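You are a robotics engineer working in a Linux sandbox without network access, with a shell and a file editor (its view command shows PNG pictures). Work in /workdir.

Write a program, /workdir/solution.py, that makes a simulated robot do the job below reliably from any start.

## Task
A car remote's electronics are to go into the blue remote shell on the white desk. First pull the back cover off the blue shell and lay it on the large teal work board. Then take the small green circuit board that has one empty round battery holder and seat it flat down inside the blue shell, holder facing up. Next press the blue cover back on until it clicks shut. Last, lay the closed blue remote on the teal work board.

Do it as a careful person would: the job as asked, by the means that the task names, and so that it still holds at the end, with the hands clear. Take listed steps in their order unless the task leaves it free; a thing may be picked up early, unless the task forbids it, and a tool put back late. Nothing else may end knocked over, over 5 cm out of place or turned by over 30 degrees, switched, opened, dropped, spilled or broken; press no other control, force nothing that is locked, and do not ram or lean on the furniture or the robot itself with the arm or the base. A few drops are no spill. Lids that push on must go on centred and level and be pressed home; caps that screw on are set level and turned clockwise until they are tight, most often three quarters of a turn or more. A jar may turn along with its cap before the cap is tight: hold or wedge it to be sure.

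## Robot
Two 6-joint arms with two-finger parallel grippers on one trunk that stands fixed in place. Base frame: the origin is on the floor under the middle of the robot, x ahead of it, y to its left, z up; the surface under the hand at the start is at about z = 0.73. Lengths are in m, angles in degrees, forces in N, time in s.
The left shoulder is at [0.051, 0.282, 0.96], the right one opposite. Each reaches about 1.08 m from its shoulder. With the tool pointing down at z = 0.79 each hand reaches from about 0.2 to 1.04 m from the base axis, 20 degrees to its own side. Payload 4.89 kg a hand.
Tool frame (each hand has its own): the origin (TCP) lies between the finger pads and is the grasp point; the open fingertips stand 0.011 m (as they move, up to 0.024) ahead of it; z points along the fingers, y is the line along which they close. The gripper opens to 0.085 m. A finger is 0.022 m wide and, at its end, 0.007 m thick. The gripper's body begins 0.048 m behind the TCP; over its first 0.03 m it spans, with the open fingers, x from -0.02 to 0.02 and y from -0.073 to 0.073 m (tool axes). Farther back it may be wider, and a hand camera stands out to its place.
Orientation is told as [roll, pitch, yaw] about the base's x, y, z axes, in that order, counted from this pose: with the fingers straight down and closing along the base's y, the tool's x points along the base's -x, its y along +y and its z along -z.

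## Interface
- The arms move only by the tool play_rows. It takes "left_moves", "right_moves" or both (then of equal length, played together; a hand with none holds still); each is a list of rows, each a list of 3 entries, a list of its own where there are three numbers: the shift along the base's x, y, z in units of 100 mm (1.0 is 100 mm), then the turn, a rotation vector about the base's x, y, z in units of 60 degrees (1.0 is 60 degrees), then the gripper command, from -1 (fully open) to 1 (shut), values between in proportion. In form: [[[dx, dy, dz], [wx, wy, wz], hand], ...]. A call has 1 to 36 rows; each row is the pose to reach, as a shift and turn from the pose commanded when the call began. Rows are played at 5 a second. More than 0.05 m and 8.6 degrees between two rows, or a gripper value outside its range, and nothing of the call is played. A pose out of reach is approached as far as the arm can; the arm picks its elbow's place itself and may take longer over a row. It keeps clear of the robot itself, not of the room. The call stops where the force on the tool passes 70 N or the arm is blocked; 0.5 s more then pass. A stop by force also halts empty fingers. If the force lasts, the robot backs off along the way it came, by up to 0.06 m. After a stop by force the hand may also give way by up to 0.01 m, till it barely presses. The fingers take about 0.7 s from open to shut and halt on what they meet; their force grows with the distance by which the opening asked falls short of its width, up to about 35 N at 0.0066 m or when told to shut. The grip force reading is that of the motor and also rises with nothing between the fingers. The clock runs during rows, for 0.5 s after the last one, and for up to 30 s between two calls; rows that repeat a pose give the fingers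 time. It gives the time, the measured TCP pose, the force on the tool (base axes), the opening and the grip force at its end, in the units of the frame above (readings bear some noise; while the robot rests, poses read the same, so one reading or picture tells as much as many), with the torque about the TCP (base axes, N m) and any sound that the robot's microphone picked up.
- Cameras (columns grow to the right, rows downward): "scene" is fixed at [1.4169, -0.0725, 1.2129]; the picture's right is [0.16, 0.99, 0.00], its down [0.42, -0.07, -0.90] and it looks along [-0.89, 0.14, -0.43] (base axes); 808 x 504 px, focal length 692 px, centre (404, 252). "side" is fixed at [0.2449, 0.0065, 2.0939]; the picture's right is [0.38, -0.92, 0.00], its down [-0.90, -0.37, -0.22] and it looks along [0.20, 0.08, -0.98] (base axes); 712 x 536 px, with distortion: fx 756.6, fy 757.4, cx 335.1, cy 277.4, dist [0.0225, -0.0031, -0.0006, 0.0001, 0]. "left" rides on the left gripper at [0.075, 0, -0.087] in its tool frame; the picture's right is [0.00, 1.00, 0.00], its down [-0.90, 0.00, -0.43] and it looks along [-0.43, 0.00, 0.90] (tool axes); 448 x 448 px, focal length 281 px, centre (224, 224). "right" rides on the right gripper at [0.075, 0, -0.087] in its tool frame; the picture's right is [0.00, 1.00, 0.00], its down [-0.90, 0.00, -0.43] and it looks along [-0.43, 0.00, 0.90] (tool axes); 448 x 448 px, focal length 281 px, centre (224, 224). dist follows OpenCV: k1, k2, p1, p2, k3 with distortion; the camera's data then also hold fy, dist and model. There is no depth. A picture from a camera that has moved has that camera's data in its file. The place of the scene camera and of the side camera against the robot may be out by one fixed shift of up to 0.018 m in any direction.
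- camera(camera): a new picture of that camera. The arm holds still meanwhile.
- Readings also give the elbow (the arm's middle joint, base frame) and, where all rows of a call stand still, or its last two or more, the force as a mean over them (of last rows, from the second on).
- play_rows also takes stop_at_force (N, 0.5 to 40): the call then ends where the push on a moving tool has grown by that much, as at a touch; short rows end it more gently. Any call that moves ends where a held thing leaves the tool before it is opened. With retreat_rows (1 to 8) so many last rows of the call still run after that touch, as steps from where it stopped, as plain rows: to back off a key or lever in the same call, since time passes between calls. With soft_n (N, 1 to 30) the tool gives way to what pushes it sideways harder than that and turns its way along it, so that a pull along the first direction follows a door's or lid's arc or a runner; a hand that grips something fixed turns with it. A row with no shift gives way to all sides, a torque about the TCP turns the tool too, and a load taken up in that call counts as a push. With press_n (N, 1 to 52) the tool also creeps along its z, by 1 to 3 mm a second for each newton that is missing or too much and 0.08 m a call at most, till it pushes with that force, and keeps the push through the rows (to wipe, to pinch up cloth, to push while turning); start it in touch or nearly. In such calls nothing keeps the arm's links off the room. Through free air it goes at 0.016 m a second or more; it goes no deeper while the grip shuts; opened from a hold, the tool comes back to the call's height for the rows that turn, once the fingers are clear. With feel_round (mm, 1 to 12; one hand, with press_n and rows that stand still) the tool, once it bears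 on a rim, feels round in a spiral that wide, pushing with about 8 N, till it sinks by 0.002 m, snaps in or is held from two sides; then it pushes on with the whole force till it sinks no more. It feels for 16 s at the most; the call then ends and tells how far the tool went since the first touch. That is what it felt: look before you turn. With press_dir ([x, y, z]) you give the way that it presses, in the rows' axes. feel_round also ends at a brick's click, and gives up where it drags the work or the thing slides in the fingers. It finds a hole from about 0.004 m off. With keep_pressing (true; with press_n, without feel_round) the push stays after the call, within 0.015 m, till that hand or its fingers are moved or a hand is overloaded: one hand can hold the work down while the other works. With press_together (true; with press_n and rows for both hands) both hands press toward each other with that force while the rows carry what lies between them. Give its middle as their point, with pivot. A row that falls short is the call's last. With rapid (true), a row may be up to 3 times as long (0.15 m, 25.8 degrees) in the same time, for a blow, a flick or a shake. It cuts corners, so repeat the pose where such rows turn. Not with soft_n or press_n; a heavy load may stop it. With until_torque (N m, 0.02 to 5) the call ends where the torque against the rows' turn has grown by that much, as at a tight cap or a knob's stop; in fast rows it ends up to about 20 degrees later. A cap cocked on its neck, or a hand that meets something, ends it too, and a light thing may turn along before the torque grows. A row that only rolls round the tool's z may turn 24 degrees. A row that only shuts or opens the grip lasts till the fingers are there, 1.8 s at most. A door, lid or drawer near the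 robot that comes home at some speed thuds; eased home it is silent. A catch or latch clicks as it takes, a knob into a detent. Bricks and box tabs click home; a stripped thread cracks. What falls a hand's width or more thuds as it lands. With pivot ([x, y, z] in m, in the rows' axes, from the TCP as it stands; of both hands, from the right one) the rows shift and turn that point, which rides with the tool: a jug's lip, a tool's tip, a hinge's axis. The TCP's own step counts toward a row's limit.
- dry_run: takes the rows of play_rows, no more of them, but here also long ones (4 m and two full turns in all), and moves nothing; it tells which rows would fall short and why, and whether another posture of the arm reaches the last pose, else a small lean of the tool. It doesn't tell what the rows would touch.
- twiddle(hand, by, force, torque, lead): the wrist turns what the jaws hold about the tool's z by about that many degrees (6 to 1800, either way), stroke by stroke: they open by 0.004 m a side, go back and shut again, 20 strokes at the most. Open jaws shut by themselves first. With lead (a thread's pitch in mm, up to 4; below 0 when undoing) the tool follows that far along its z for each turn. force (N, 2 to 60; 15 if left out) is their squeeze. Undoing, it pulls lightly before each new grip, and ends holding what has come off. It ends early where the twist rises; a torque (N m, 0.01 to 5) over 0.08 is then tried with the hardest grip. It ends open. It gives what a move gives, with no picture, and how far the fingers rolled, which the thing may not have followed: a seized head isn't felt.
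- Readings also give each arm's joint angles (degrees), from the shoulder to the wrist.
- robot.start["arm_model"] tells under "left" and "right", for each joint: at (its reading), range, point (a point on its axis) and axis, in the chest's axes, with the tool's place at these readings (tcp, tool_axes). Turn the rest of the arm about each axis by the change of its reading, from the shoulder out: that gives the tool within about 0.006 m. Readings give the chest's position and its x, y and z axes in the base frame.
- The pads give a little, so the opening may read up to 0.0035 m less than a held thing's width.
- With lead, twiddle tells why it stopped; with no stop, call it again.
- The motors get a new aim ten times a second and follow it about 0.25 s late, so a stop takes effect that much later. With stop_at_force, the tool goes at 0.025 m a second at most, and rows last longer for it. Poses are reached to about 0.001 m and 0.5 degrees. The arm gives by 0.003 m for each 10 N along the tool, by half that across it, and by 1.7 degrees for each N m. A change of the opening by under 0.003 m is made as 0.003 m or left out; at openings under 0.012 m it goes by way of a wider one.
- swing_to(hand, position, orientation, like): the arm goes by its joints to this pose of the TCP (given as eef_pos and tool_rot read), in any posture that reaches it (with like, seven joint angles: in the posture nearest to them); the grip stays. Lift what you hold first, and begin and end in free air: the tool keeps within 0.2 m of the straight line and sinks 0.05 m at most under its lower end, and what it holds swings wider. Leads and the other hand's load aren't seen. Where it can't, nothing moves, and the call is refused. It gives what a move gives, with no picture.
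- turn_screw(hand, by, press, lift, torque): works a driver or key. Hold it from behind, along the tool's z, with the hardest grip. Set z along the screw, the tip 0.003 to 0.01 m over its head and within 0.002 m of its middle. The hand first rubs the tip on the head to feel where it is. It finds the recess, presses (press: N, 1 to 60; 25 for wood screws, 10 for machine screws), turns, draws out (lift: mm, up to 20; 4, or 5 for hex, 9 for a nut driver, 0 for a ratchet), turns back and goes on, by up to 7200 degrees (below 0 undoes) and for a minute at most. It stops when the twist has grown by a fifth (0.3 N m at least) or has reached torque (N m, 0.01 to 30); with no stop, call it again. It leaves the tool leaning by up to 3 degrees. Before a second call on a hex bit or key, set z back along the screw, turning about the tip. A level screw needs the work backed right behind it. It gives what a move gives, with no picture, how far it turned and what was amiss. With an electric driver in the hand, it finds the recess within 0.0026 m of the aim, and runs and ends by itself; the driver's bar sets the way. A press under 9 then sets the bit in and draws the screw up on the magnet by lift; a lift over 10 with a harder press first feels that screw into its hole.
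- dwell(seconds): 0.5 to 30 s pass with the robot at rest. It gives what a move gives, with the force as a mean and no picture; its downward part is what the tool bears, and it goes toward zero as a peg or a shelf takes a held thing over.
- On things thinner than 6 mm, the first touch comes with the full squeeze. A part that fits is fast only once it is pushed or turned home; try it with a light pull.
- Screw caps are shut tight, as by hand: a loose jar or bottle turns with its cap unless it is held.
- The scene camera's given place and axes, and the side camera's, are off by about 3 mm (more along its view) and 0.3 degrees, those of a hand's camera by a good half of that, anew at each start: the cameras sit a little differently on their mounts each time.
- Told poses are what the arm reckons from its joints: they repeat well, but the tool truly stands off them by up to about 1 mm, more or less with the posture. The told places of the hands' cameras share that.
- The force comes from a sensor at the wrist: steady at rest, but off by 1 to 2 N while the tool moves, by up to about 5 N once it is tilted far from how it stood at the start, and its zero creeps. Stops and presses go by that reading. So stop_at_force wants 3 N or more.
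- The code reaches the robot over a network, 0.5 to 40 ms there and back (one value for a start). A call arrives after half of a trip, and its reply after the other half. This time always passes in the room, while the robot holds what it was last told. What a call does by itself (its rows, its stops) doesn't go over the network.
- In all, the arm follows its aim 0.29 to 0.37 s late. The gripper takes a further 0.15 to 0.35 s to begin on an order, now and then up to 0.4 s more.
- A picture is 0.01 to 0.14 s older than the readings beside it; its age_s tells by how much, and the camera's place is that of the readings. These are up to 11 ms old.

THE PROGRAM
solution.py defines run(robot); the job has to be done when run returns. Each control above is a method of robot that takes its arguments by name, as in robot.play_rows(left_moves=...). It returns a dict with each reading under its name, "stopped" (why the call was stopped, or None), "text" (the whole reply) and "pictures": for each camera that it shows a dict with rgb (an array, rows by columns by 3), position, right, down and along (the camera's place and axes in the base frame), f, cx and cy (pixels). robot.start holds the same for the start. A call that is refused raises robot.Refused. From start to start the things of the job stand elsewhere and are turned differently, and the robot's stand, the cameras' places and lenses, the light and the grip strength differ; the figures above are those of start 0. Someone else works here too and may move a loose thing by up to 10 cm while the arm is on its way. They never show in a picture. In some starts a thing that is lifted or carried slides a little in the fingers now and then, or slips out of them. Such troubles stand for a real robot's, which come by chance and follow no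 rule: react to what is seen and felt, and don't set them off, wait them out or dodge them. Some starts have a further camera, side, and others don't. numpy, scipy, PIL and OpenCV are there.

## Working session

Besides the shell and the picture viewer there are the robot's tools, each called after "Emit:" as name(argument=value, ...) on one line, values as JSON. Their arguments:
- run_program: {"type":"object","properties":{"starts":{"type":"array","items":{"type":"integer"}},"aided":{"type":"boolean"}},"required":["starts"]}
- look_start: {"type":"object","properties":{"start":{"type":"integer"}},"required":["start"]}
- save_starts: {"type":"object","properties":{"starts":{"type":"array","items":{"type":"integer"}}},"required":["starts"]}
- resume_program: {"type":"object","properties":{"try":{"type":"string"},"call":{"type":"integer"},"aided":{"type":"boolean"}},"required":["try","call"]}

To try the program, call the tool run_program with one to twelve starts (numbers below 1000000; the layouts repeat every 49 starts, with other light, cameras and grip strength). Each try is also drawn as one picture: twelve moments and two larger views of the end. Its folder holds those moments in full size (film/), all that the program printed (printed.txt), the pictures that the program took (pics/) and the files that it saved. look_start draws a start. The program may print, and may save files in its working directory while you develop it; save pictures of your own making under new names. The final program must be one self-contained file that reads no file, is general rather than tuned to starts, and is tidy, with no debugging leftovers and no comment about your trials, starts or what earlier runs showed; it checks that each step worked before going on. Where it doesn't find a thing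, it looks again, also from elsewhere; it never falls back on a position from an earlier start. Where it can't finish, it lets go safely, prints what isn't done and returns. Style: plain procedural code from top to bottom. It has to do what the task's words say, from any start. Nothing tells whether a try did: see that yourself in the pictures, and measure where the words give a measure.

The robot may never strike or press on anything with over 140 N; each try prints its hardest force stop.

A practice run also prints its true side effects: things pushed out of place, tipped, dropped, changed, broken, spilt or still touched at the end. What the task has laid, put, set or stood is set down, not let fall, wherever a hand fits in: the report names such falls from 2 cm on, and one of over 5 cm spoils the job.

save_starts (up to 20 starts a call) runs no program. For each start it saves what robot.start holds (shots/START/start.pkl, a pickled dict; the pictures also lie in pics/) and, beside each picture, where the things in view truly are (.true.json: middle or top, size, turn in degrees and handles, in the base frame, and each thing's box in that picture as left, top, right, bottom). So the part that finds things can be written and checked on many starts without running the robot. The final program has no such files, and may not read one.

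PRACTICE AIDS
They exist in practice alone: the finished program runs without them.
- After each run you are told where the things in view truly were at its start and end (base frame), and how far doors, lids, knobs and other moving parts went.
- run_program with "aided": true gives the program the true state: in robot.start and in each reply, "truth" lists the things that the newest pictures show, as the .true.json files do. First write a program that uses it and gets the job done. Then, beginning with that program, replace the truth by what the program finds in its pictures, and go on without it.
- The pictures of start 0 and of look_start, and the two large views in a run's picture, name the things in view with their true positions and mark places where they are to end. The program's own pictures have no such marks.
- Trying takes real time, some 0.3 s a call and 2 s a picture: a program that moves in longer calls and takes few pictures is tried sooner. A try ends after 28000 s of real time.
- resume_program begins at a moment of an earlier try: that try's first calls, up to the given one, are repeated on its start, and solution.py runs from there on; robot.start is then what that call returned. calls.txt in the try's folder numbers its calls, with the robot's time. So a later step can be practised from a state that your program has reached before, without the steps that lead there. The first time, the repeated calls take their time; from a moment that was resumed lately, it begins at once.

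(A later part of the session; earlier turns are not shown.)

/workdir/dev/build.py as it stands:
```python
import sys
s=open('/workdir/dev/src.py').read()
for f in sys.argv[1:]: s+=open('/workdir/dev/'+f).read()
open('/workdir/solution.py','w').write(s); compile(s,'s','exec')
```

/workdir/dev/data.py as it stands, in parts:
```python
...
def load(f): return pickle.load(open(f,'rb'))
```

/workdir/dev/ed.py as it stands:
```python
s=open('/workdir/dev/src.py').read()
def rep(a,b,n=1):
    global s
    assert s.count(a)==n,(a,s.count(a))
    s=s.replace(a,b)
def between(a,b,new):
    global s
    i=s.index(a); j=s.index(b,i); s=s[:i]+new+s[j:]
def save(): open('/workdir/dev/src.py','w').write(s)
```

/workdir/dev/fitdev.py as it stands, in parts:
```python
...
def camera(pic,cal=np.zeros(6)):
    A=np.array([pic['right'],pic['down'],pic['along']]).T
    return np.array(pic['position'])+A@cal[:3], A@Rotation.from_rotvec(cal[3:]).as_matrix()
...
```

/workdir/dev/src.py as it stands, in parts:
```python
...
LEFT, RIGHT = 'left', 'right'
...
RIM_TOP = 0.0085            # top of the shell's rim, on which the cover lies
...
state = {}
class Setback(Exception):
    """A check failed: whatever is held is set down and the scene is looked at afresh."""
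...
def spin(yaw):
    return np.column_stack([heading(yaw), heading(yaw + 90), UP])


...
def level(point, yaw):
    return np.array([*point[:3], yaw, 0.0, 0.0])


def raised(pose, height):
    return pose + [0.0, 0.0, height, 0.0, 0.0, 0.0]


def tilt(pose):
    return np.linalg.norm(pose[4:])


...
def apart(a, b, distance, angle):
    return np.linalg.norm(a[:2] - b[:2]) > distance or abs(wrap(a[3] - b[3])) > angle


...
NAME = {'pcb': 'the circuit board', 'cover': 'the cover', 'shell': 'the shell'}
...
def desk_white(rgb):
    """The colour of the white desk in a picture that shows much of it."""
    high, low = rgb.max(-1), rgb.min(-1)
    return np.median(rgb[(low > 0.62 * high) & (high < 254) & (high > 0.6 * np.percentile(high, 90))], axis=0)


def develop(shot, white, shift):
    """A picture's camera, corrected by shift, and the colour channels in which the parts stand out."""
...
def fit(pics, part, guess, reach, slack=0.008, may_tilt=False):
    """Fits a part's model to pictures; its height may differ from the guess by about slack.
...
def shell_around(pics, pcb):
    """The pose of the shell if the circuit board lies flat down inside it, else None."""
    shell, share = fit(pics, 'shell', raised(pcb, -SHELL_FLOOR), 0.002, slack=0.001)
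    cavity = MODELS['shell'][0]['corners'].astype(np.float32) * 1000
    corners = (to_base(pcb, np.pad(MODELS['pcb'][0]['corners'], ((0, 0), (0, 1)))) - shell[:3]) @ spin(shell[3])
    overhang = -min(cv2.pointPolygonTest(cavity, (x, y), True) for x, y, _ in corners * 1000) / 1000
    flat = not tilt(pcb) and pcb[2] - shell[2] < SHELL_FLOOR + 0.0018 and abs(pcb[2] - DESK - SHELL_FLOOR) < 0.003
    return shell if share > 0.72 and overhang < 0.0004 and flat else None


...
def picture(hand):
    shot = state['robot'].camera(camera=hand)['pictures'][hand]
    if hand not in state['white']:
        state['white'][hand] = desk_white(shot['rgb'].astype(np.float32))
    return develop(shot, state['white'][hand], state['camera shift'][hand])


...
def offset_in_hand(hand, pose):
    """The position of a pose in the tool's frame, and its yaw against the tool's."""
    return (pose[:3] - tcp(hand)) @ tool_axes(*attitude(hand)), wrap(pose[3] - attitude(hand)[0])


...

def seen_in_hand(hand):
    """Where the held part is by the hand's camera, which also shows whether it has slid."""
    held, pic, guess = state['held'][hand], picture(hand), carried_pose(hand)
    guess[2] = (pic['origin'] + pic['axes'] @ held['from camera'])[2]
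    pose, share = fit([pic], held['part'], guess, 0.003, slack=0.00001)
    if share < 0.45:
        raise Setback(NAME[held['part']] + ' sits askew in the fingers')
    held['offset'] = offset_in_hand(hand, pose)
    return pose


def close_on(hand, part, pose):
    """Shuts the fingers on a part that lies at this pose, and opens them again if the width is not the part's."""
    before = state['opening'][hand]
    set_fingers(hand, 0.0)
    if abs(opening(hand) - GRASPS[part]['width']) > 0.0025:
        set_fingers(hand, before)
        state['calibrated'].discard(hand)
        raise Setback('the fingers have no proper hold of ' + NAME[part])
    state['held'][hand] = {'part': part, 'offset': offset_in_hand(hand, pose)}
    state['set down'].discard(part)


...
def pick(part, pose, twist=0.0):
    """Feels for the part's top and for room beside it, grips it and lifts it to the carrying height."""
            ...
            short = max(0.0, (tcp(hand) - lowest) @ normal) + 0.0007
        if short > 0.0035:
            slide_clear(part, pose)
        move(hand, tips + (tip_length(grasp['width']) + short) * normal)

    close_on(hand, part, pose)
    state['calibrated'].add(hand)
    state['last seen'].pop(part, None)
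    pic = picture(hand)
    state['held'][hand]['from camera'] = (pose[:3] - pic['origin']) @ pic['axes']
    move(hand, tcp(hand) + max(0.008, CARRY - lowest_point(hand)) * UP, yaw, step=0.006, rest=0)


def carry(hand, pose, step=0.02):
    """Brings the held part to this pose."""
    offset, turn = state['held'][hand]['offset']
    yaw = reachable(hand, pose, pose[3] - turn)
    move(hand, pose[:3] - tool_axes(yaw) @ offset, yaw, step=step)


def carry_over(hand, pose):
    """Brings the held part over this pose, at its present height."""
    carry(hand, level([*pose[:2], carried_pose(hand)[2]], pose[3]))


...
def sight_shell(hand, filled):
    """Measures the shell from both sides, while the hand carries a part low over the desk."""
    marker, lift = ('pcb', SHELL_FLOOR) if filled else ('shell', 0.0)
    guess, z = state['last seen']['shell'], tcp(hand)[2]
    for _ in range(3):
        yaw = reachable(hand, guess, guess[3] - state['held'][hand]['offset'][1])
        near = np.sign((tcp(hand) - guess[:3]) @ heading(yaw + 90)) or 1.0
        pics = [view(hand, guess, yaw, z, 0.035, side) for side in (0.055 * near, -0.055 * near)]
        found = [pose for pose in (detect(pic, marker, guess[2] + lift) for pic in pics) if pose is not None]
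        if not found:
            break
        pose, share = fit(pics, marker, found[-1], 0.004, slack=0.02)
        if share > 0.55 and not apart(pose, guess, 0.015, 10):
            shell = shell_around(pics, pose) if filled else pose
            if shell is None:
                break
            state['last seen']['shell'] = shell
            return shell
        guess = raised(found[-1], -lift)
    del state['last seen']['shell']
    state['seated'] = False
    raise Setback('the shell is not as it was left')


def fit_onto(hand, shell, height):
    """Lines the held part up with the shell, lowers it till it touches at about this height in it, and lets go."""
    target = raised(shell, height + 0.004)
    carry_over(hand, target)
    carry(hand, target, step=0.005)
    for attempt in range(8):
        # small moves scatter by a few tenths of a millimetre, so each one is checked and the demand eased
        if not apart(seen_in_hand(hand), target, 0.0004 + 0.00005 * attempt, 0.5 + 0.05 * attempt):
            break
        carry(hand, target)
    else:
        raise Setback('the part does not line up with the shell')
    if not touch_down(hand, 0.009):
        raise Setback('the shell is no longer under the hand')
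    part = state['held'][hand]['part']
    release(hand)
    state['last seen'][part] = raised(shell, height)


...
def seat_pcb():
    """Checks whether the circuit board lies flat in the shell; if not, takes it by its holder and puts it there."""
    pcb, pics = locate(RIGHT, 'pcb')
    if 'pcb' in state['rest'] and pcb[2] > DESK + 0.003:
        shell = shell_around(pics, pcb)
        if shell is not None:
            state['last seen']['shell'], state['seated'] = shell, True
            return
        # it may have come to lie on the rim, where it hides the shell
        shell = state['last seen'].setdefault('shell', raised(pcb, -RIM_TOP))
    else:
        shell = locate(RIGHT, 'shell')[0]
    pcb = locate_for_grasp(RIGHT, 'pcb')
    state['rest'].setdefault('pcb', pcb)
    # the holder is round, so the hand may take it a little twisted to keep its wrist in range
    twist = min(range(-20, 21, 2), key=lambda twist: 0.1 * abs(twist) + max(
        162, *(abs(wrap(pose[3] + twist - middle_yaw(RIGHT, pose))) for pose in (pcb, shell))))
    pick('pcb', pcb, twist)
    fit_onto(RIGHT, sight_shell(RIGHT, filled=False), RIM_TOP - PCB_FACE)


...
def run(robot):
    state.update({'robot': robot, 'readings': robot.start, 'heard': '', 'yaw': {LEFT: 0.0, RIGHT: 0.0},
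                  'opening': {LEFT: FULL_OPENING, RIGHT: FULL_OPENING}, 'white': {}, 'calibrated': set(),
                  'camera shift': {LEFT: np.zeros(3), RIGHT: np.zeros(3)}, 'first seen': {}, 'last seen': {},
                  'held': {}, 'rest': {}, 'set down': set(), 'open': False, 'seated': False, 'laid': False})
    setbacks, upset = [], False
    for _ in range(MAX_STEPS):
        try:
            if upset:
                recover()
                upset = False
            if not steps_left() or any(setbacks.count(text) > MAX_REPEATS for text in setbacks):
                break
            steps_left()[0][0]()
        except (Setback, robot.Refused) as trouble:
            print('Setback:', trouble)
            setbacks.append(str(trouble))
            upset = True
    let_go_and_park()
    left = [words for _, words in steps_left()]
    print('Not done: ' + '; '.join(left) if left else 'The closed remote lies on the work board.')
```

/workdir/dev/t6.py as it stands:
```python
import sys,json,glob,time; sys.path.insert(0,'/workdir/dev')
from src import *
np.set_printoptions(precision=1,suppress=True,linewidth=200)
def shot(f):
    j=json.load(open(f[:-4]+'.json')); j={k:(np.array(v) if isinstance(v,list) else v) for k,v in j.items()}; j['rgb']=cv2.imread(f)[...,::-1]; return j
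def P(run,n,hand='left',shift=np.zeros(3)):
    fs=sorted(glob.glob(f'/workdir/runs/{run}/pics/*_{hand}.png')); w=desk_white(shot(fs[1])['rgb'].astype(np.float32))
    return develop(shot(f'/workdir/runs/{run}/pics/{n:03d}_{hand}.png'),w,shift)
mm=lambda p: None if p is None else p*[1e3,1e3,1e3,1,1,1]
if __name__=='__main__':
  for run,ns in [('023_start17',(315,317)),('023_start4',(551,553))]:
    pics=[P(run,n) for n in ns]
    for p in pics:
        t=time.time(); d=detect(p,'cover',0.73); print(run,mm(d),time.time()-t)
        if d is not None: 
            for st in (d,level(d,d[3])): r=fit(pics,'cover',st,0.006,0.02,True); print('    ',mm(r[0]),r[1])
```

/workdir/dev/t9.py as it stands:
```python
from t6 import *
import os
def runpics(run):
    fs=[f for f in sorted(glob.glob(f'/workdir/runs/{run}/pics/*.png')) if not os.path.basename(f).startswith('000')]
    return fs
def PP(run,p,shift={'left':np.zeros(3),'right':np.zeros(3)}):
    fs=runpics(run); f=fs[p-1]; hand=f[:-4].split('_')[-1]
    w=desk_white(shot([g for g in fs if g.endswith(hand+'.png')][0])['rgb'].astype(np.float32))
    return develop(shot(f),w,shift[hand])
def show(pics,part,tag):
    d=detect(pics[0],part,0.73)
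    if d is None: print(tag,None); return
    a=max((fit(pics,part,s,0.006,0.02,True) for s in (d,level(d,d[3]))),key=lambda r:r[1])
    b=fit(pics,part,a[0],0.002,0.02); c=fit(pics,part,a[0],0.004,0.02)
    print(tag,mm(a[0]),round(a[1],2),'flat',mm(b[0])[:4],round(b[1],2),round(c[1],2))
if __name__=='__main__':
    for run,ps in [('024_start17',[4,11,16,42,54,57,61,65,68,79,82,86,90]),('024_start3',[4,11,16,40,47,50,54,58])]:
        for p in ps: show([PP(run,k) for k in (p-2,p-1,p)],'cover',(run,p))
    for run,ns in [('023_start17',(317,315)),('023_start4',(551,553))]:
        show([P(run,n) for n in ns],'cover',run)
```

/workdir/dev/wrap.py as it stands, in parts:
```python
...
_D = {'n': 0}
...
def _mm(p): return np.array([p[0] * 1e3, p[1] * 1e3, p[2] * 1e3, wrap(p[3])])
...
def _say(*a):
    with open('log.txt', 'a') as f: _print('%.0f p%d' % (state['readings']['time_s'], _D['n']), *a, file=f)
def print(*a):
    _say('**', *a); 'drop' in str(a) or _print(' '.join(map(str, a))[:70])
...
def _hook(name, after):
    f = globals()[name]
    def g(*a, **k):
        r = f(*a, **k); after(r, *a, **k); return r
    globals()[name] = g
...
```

```bash
cd /workdir/dev; export OMP_NUM_THREADS=1; cat > t14.py <<'E'
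from t9 import *
import pickle
f=sorted(glob.glob('/tmp/held_*.pkl'))[int(sys.argv[1])]
for run,L in pickle.load(open(f,'rb')).items():
    line=run[4:]+':'; ref=None; last=None; fs=runpics(run); W={}
    for name,part,g,_ in L:
        h=name[4:-4]
        if h not in W: W[h]=desk_white(shot([x for x in fs if x.endswith(h+'.png')][0])['rgb'].astype(np.float32))
        p=develop(shot(f'/workdir/runs/{run}/pics/{name}'),W[h],np.zeros(3)); n=int(name[:3])
        if ref is None or last[0]!=part or n-last[1]>12:
            pose,s=fit([p],part,level(g,_[0][3]),0.003,0.00001); ref=((pose[:3]-p['origin'])@p['axes'],pose[3]-p['yaw']); line+=' |%s%.2f'%(part[0],s); prev=np.zeros(3)
        else:
            guess=level(p['origin']+p['axes']@ref[0],p['yaw']+ref[1]); pose,s=fit([p],part,guess,0.003,0.00001)
            d=np.append(((pose-guess)[:3]@spin(pose[3]))[:2]*1e3,pose[3]-guess[3])
            line+='(%.1f %.1f y%.1f)'%tuple(d) if np.abs(d).max()>0.4 else '.'
        last=(part,n)
    print(line)
E
python3 t14.py 0 > /tmp/a.txt & python3 t14.py 1 > /tmp/b.txt; wait; cat /tmp/a.txt /tmp/b.txt; cat ../runs/02[3-6]*/log.txt | grep around | awk '{$1="";$2="";print}' | sed 's/around//' | tr -d '[]' | awk '{print $1,$2,$5}' | sort | uniq -c | awk '{printf "%s×(%s %s %s) ",$1,$2,$3,$4}'
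```

```text
start17: |c0.78. |p0.71(0.7 0.1 y-0.5)(0.0 0.0 y-0.5)(-0.1 0.1 y-0.4)(-0.3 0.1 y-0.4) |c0.73........ |c0.45 |c0.76...... |c0.25
start3: |c0.69. |p0.69..(-0.5 0.0 y-0.0)(-0.7 0.0 y0.1) |c0.75... |c0.66
start4: |c0.88. |p0.79 |p0.70 |p0.80....... |c0.87
start6: |c0.91. |p0.78 |c0.85. |c0.80 |c0.79......(0.7 -0.2 y-0.2) |c0.81
start7: |c0.84(-0.1 0.4 y0.2) |p0.80 |p0.78.... |c0.84(-0.0 0.5 y0.2)...... |c0.75
start8: |c0.78. |p0.78 |c0.89(0.4 -0.0 y0.1).. |c0.78
start10: |p0.79 |p0.81 |p0.79.
start11: |p0.79.....
start13: |c0.70(-1.5 0.3 y0.1) |p0.70..... |c0.58(0.0 0.0 y-0.9)(0.5 0.6 y-1.8)(0.5 0.6 y-1.8)(0.5 0.4 y-1.6)(0.5 0.5 y-1.6) |c0.71
start15: |c0.78. |p0.81 |c0.81... |c0.73
start16: |c0.92(0.0 0.5 y0.2) |p0.69.(-0.4 0.1 y0.1) |c0.92.(-0.0 0.0 y-0.5).... |c0.95
start18: |c0.87. |c0.94.... |c0.95
start9: |c0.20(-2.3 -0.0 y-0.5) |p0.79... |c0.27(-2.6 0.9 y-0.2)(-2.6 1.0 y-0.1)(-2.5 0.9 y0.2)(-2.6 1.0 y0.2) |c0.16
start68: |c0.86. |p0.56...(-0.5 -0.0 y0.3)(-0.4 -0.1 y0.3) |c0.88...... |c0.83
start69: |p0.72(0.5 -0.0 y-0.0)(0.5 -0.1 y-0.2)..
start71: |c0.91. |c0.81 |c0.83..(2.5 0.5 y-3.1)(2.6 0.5 y-3.1)(2.5 0.4 y-3.2)(2.5 0.5 y-3.1)(2.5 0.5 y-3.1) |c0.86 |c0.89.. |c0.84.. |c0.87.(3.0 0.3 y-2.8) |c0.94.. |c0.87..
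start72: |p0.79.....
start73: |p0.80..
start74: |c0.93 |c0.90. |p0.76(-0.3 -0.0 y0.6) |p0.79.. |p0.79.. |p0.79.... |c0.99.(-0.1 0.1 y-0.6)........ |c0.94
start75: |c0.77. |p0.80...... |c0.94.... |c0.76
start76: |c0.85. |p0.21(-0.1 0.3 y0.8)(0.0 0.2 y0.5) |c0.88.... |c0.84
start77: |c0.95(0.0 0.4 y-0.1) |p0.71(-0.3 0.2 y-0.7) |p0.71. |p0.72 |c0.96 |c0.97 |c0.93... |c0.94
start78: |c0.71(0.1 0.8 y1.0) |p0.71.(-0.4 -0.0 y-0.1)(-0.6 -0.0 y-0.0) |c0.61(2.2 -0.2 y0.2)(2.2 0.2 y-0.1)(2.3 -0.1 y-0.2)(2.2 -0.0 y-0.0)(2.3 -0.1 y-0.2) |c0.64
1×(False 0.16 5.4) 1×(True 0.87 6.1) 1×(True 0.87 6.3) 1×(True 0.90 6.2) 1×(True 0.91 6.2) 1×(True 0.93 6.3) 1×(True 0.94 5.4) 1×(True 0.96 5.9) 1×(True 0.96 6.3) 1×(True 0.97 6.7) 1×(True 0.98 5.9) 1×(True 0.98 6.3) 1×(True 0.99 5.8) 2×(True 0.99 6.) 2×(True 0.99 6.1) 1×(True 0.99 6.2) 2×(True 1.00 6.) 7×(True 1.00 6.1) 1×(True 1.00 6.2) 1×(True 1.00 6.3) 2×(True 1.00 6.5) 
```

```bash
cd /workdir/dev; cat > e1.py <<'E'
from ed import *
between("def seen_in_hand(hand):","def close_on",'''def note_grip(hand, pose):
    """Notes how the hand's camera sees a part that has just been gripped at this pose."""
    held, pic = state['held'][hand], picture(hand)
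    seen, share = fit([pic], held['part'], pose, 0.003, slack=0.00001, may_tilt=bool(tilt(pose)))
    pose = seen if share > 0.55 else pose
    held['from camera'] = (pose[:3] - pic['origin']) @ pic['axes'], pose[3] - pic['yaw']


def seen_in_hand(hand):
    """Where the held part is by the hand's camera. One that has slid is at an unknown height and is gripped anew."""
    held, pic = state['held'][hand], picture(hand)
    offset, turn = held['from camera']
    gripped = level(pic['origin'] + pic['axes'] @ offset, pic['yaw'] + turn)
    pose, share = fit([pic], held['part'], gripped, 0.003, slack=0.00001)
    if share < 0.45 or apart(pose, gripped, 0.0015, 2.0):
        raise Setback(NAME[held['part']] + ' has slid in the fingers')
    held['offset'] = offset_in_hand(hand, pose)
    return pose


''')
rep('''    pic = picture(hand)
    state['held'][hand]['from camera'] = (pose[:3] - pic['origin']) @ pic['axes']
''','''    note_grip(hand, pose)
''')
rep('''    carry_over(hand, target)
    carry(hand, target, step=0.005)
''','''    carry_over(hand, target)
    seen_in_hand(hand)
    carry(hand, target, step=0.005)
''')
rep("SHELL_FLOOR + 0.0018 and","SHELL_FLOOR + 0.001 and")
rep('''            if shell is None:
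                break
            state['last seen']['shell'] = shell
''','''            if shell is None:
                state['askew'] = True
                break
            state['last seen']['shell'] = shell
''')
rep('''        if shell is not None:
            state['last seen']['shell'], state['seated'] = shell, True
            return
        # it may have come to lie on the rim, where it hides the shell
        shell = state['last seen'].setdefault('shell', raised(pcb, -RIM_TOP))
''','''        if shell is not None and not state['askew']:
            state['last seen']['shell'], state['seated'] = shell, True
            return
        # it may have come to lie on the rim, where it hides the shell
        shell = state['last seen'].setdefault('shell', raised(pcb, -RIM_TOP))
''')
rep('''    pick('pcb', pcb, twist)
''','''    pick('pcb', pcb, twist)
    state['askew'] = False
''')
rep("""'held': {}, 'rest': {}, 'set down': set(), 'open': False, 'seated': False, 'laid': False})""",
"""'held': {}, 'rest': {}, 'set down': set(),
                  'open': False, 'seated': False, 'askew': False, 'laid': False})""")
save()
E
python3 e1.py
cat > preset.py <<'E'

_sl = steps_left
def steps_left():
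    if not state.get('preset'):
        state['preset'] = True; state['open'] = state['laid'] = True; state['set down'] |= {'cover', 'shell'}
        state['rest']['pcb'] = level([0.638, -0.05, 0.73], 103); state['rest']['cover'] = level([0.64, 0.178, 0.742], 180)
        state['yaw'] = {h: state['readings'][h + '_tool_rot'][2] for h in (LEFT, RIGHT)}
    return _sl()
E
cat >> wrap.py <<'E'
_sih = seen_in_hand
def seen_in_hand(h):
    _D['fits'] = []
    try: return _sih(h)
    finally:
        g, (p, s) = _D['fits'][-1]; _say('  slide', _mm(p - g)[[0, 1, 3]], '%.2f' % s)
_hook('fit', lambda r, pics, part, g, *a, **k: _D.setdefault('fits', []).append((np.array(g), r)))
E
python3 build.py wrap.py preset.py
```

```text
(no output)
```

Emit:
resume_program(try="027_start71", call=262, aided=true)

```text
start 71: the program ran to its end; ended at 585 s after 146 calls; force stops 0; side effects: none; picture: runs/028_start71/film.png
truly, at the start (base frame, m): new remote shell middle [0.537, -0.09, 0.735], turned -180.0 degrees; work board middle [0.481, 0.223, 0.736], turned 5.0 degrees; grey remote's circuit board middle [0.638, -0.05, 0.732], turned 103.0 degrees; blue remote's front shell top [0.53, -0.09, 0.736], turned -180.0 degrees; signal tester button middle [0.636, -0.275, 0.755], slid to -0.0 (shut 0.0, open 0.002); signal tester middle [0.63, -0.275, 0.741], turned -90.0 degrees; plastic job tag middle [0.632, -0.18, 0.731], turned -94.0 degrees; plastic job tag middle [0.679, -0.168, 0.731], turned -87.0 degrees; cell tester button middle [0.621, -0.365, 0.755], slid to -0.0 (shut 0.0, open 0.002); bag of spare parts middle [0.702, 0.377, 0.767]; cell tester middle [0.615, -0.365, 0.742], turned -90.0 degrees; remote back cover middle [0.53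, -0.09, 0.742], turned -180.0 degrees; used cell pot middle [0.722, -0.39, 0.753], turned -90.0 degrees; coin cell middle [0.492, -0.315, 0.736], turned -90.0 degrees; thin coin cell middle [0.722, -0.402, 0.735], turned -90.0 degrees; coin cell middle [0.489, -0.345, 0.736], turned -90.0 degrees
truly, at the end (base frame, m): new remote shell middle [0.635, 0.141, 0.747], turned -180.0 degrees; work board middle [0.481, 0.223, 0.736], turned 5.0 degrees; grey remote's circuit board middle [0.628, 0.141, 0.75], turned -180.0 degrees; blue remote's front shell top [0.628, 0.141, 0.748], turned -180.0 degrees; small plastic bag middle [0.508, 0.298, 0.744]; open plastic bag middle [0.5, 0.417, 0.786]; small plastic bag middle [0.513, 0.215, 0.744]; coin cell middle [0.492, -0.375, 0.736], turned -90.0 degrees; remote shell middle [0.557, -0.469, 0.741], turned 176.0 degrees; coin cell middle [0.489, -0.345, 0.736], turned -90.0 degrees; cell tray middle [0.49, -0.345, 0.733], turned 90.0 degrees; cell tester button middle [0.621, -0.365, 0.755], slid to -0.0 (shut 0.0, open 0.002); coin cell middle [0.492, -0.315, 0.736], turned -90.0 degrees; remote shell middle [0.557, -0.527, 0.741], turned 1.0 degrees; cell tester middle [0.615, -0.365, 0.742], turned -90.0 degrees; spares box latch middle [0.507, -0.585, 0.757], turned to -0.0 degrees (shut 0.0, open 80.0)
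truly, parts that move: signal tester button slides from 0 (shut) to 2 (open) mm: -0 at the start, -0 to -0 on the way, -0 at the end; cell tester button slides from 0 (shut) to 2 (open) mm: -0 at the start, -0 to -0 on the way, -0 at the end; spares box latch turns from 0 (shut) to 80 (open) degrees: -0 at the start, -0 to -0 on the way, -0 at the end; spares box lid turns from 0 (shut) to 175 (open) degrees: -0 at the start, -0 to -0 on the way, -0 at the end; grey remote cell clip slides from 0 (shut) to 3 (open) mm: -0 at the start, -0 to -0 on the way, -0 at the end
The closed remote lies on the work board.
```

```bash
cd /workdir; cut -c1-170 runs/028_start71/log.txt
```

```text
396 p4 around False 0.87 [-1.1  0.1  7.7  0.9] z 734.9 [0. 0.] 3
412 p10 grasp pcb [ 559.4  -44.7  735.3 -178.8] err [ 0.4  0.3 -0.7  0.2] tilt 3 shift [-1.5  0.2  0. ]
422 p11 picked pcb [ 559.   -44.5  759.5 -178.8] err [0.  0.5 1.5 0.2] tilt 2 w 24.7
426 p13 sight shell [ 562.   -44.7  729.9 -179.7] err [ 1.   0.3 -0.1  0.3] tilt 0
429 p14 held pcb [ 563.   -45.   760.1 -179.9] err [ 1.  -0.   2.1  0.1] tilt 2
429 p14   slide [ 0. -0.  0.] 0.79
431 p15 held pcb [ 561.7  -44.5  741.1 -179.8] err [ 0.7 -0.5  2.1  0.2] tilt 2
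431 p15   slide [ 0. -0.  0.] 0.79
436 p15 placed z 762.4 cover [ 628.   141.   733.3 -180. ] 0 pcb [ 561.  -44.  736. -180.] 0 shell [ 561.  -45.  730. -180.] 0
441 p18 around True 0.98 [-0.7  0.2  5.9 -0.1] z 736.6 [0. 0.] 0
473 p28 grasp cover [ 627.8  139.8  735.7 -179.8] err [-0.2 -1.2  2.4  0.2] tilt 0 shift [1.9 0.1 0. ]
493 p29 picked cover [ 627.9  140.1  751.6 -179.8] err [-0.1  0.1  0.3  0.2] tilt 0 w 39.6
497 p31 around True 0.92 [-0.7  0.2  6.1 -0.2] z 735.3 [0. 0.] 0
497 p31 sight shell [ 561.2  -45.1  729.2 -179.8] err [ 0.2 -0.1 -0.8  0.2] tilt 0
500 p32 held cover [ 559.9  -45.8  751.5 -179.7] err [-1.1 -0.8  0.2  0.3] tilt 0
500 p32   slide [-0.1 -0.1 -0.1] 0.88
502 p33 held cover [ 561.9  -45.4  735.4 -179.8] err [-0.1 -1.4 -0.9  0.2] tilt 0
502 p33   slide [-0.1 -0.  -0.3] 0.88
503 p34 held cover [ 561.5  -44.3  735.7 -179.6] err [-0.5 -0.3 -0.6  0.4] tilt 0
503 p34   slide [-0.1  0.1 -0. ] 0.89
504 p35 held cover [ 560.9  -45.4  734.5 -179.6] err [-0.1 -0.4  0.2  0.4] tilt 0
504 p35   slide [-0.1 -0.  -0.1] 0.89
510 p35 placed z 762.4 cover [ 562.   -45.   731.3 -180. ] 0 pcb [ 561.  -44.  736. -180.] 0 shell [ 561.  -45.  730. -180.] 0
528 p38 ['heard: snap'] {'press_n': 20} F [-2.3, 0.9, 16.0]
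540 p42 free board [ 627.4  140.8  742.  -180. ]
545 p45 grasp cover [ 561.9  -45.6  728.9 -179.6] err [-0.1 -0.6 -1.4  0.4] tilt 0 shift [ 1.9  0.1 -2.9]
565 p46 picked cover [ 561.6  -45.5  760.2 -179.6] err [-0.4 -0.5 -1.1 -0.6] tilt 0 w 39.6
581 p49 board 0.93 cover [ 628.2  139.9  741.6 -179.4] err [ 0.2 -1.1 -0.7 -0.4] tilt 0
585 p49 ** The closed remote lies on the work board.
```

```bash
cd /workdir/dev; cp src.py src_v3.py; python3 build.py wrap.py
```

```text
(no output)
```

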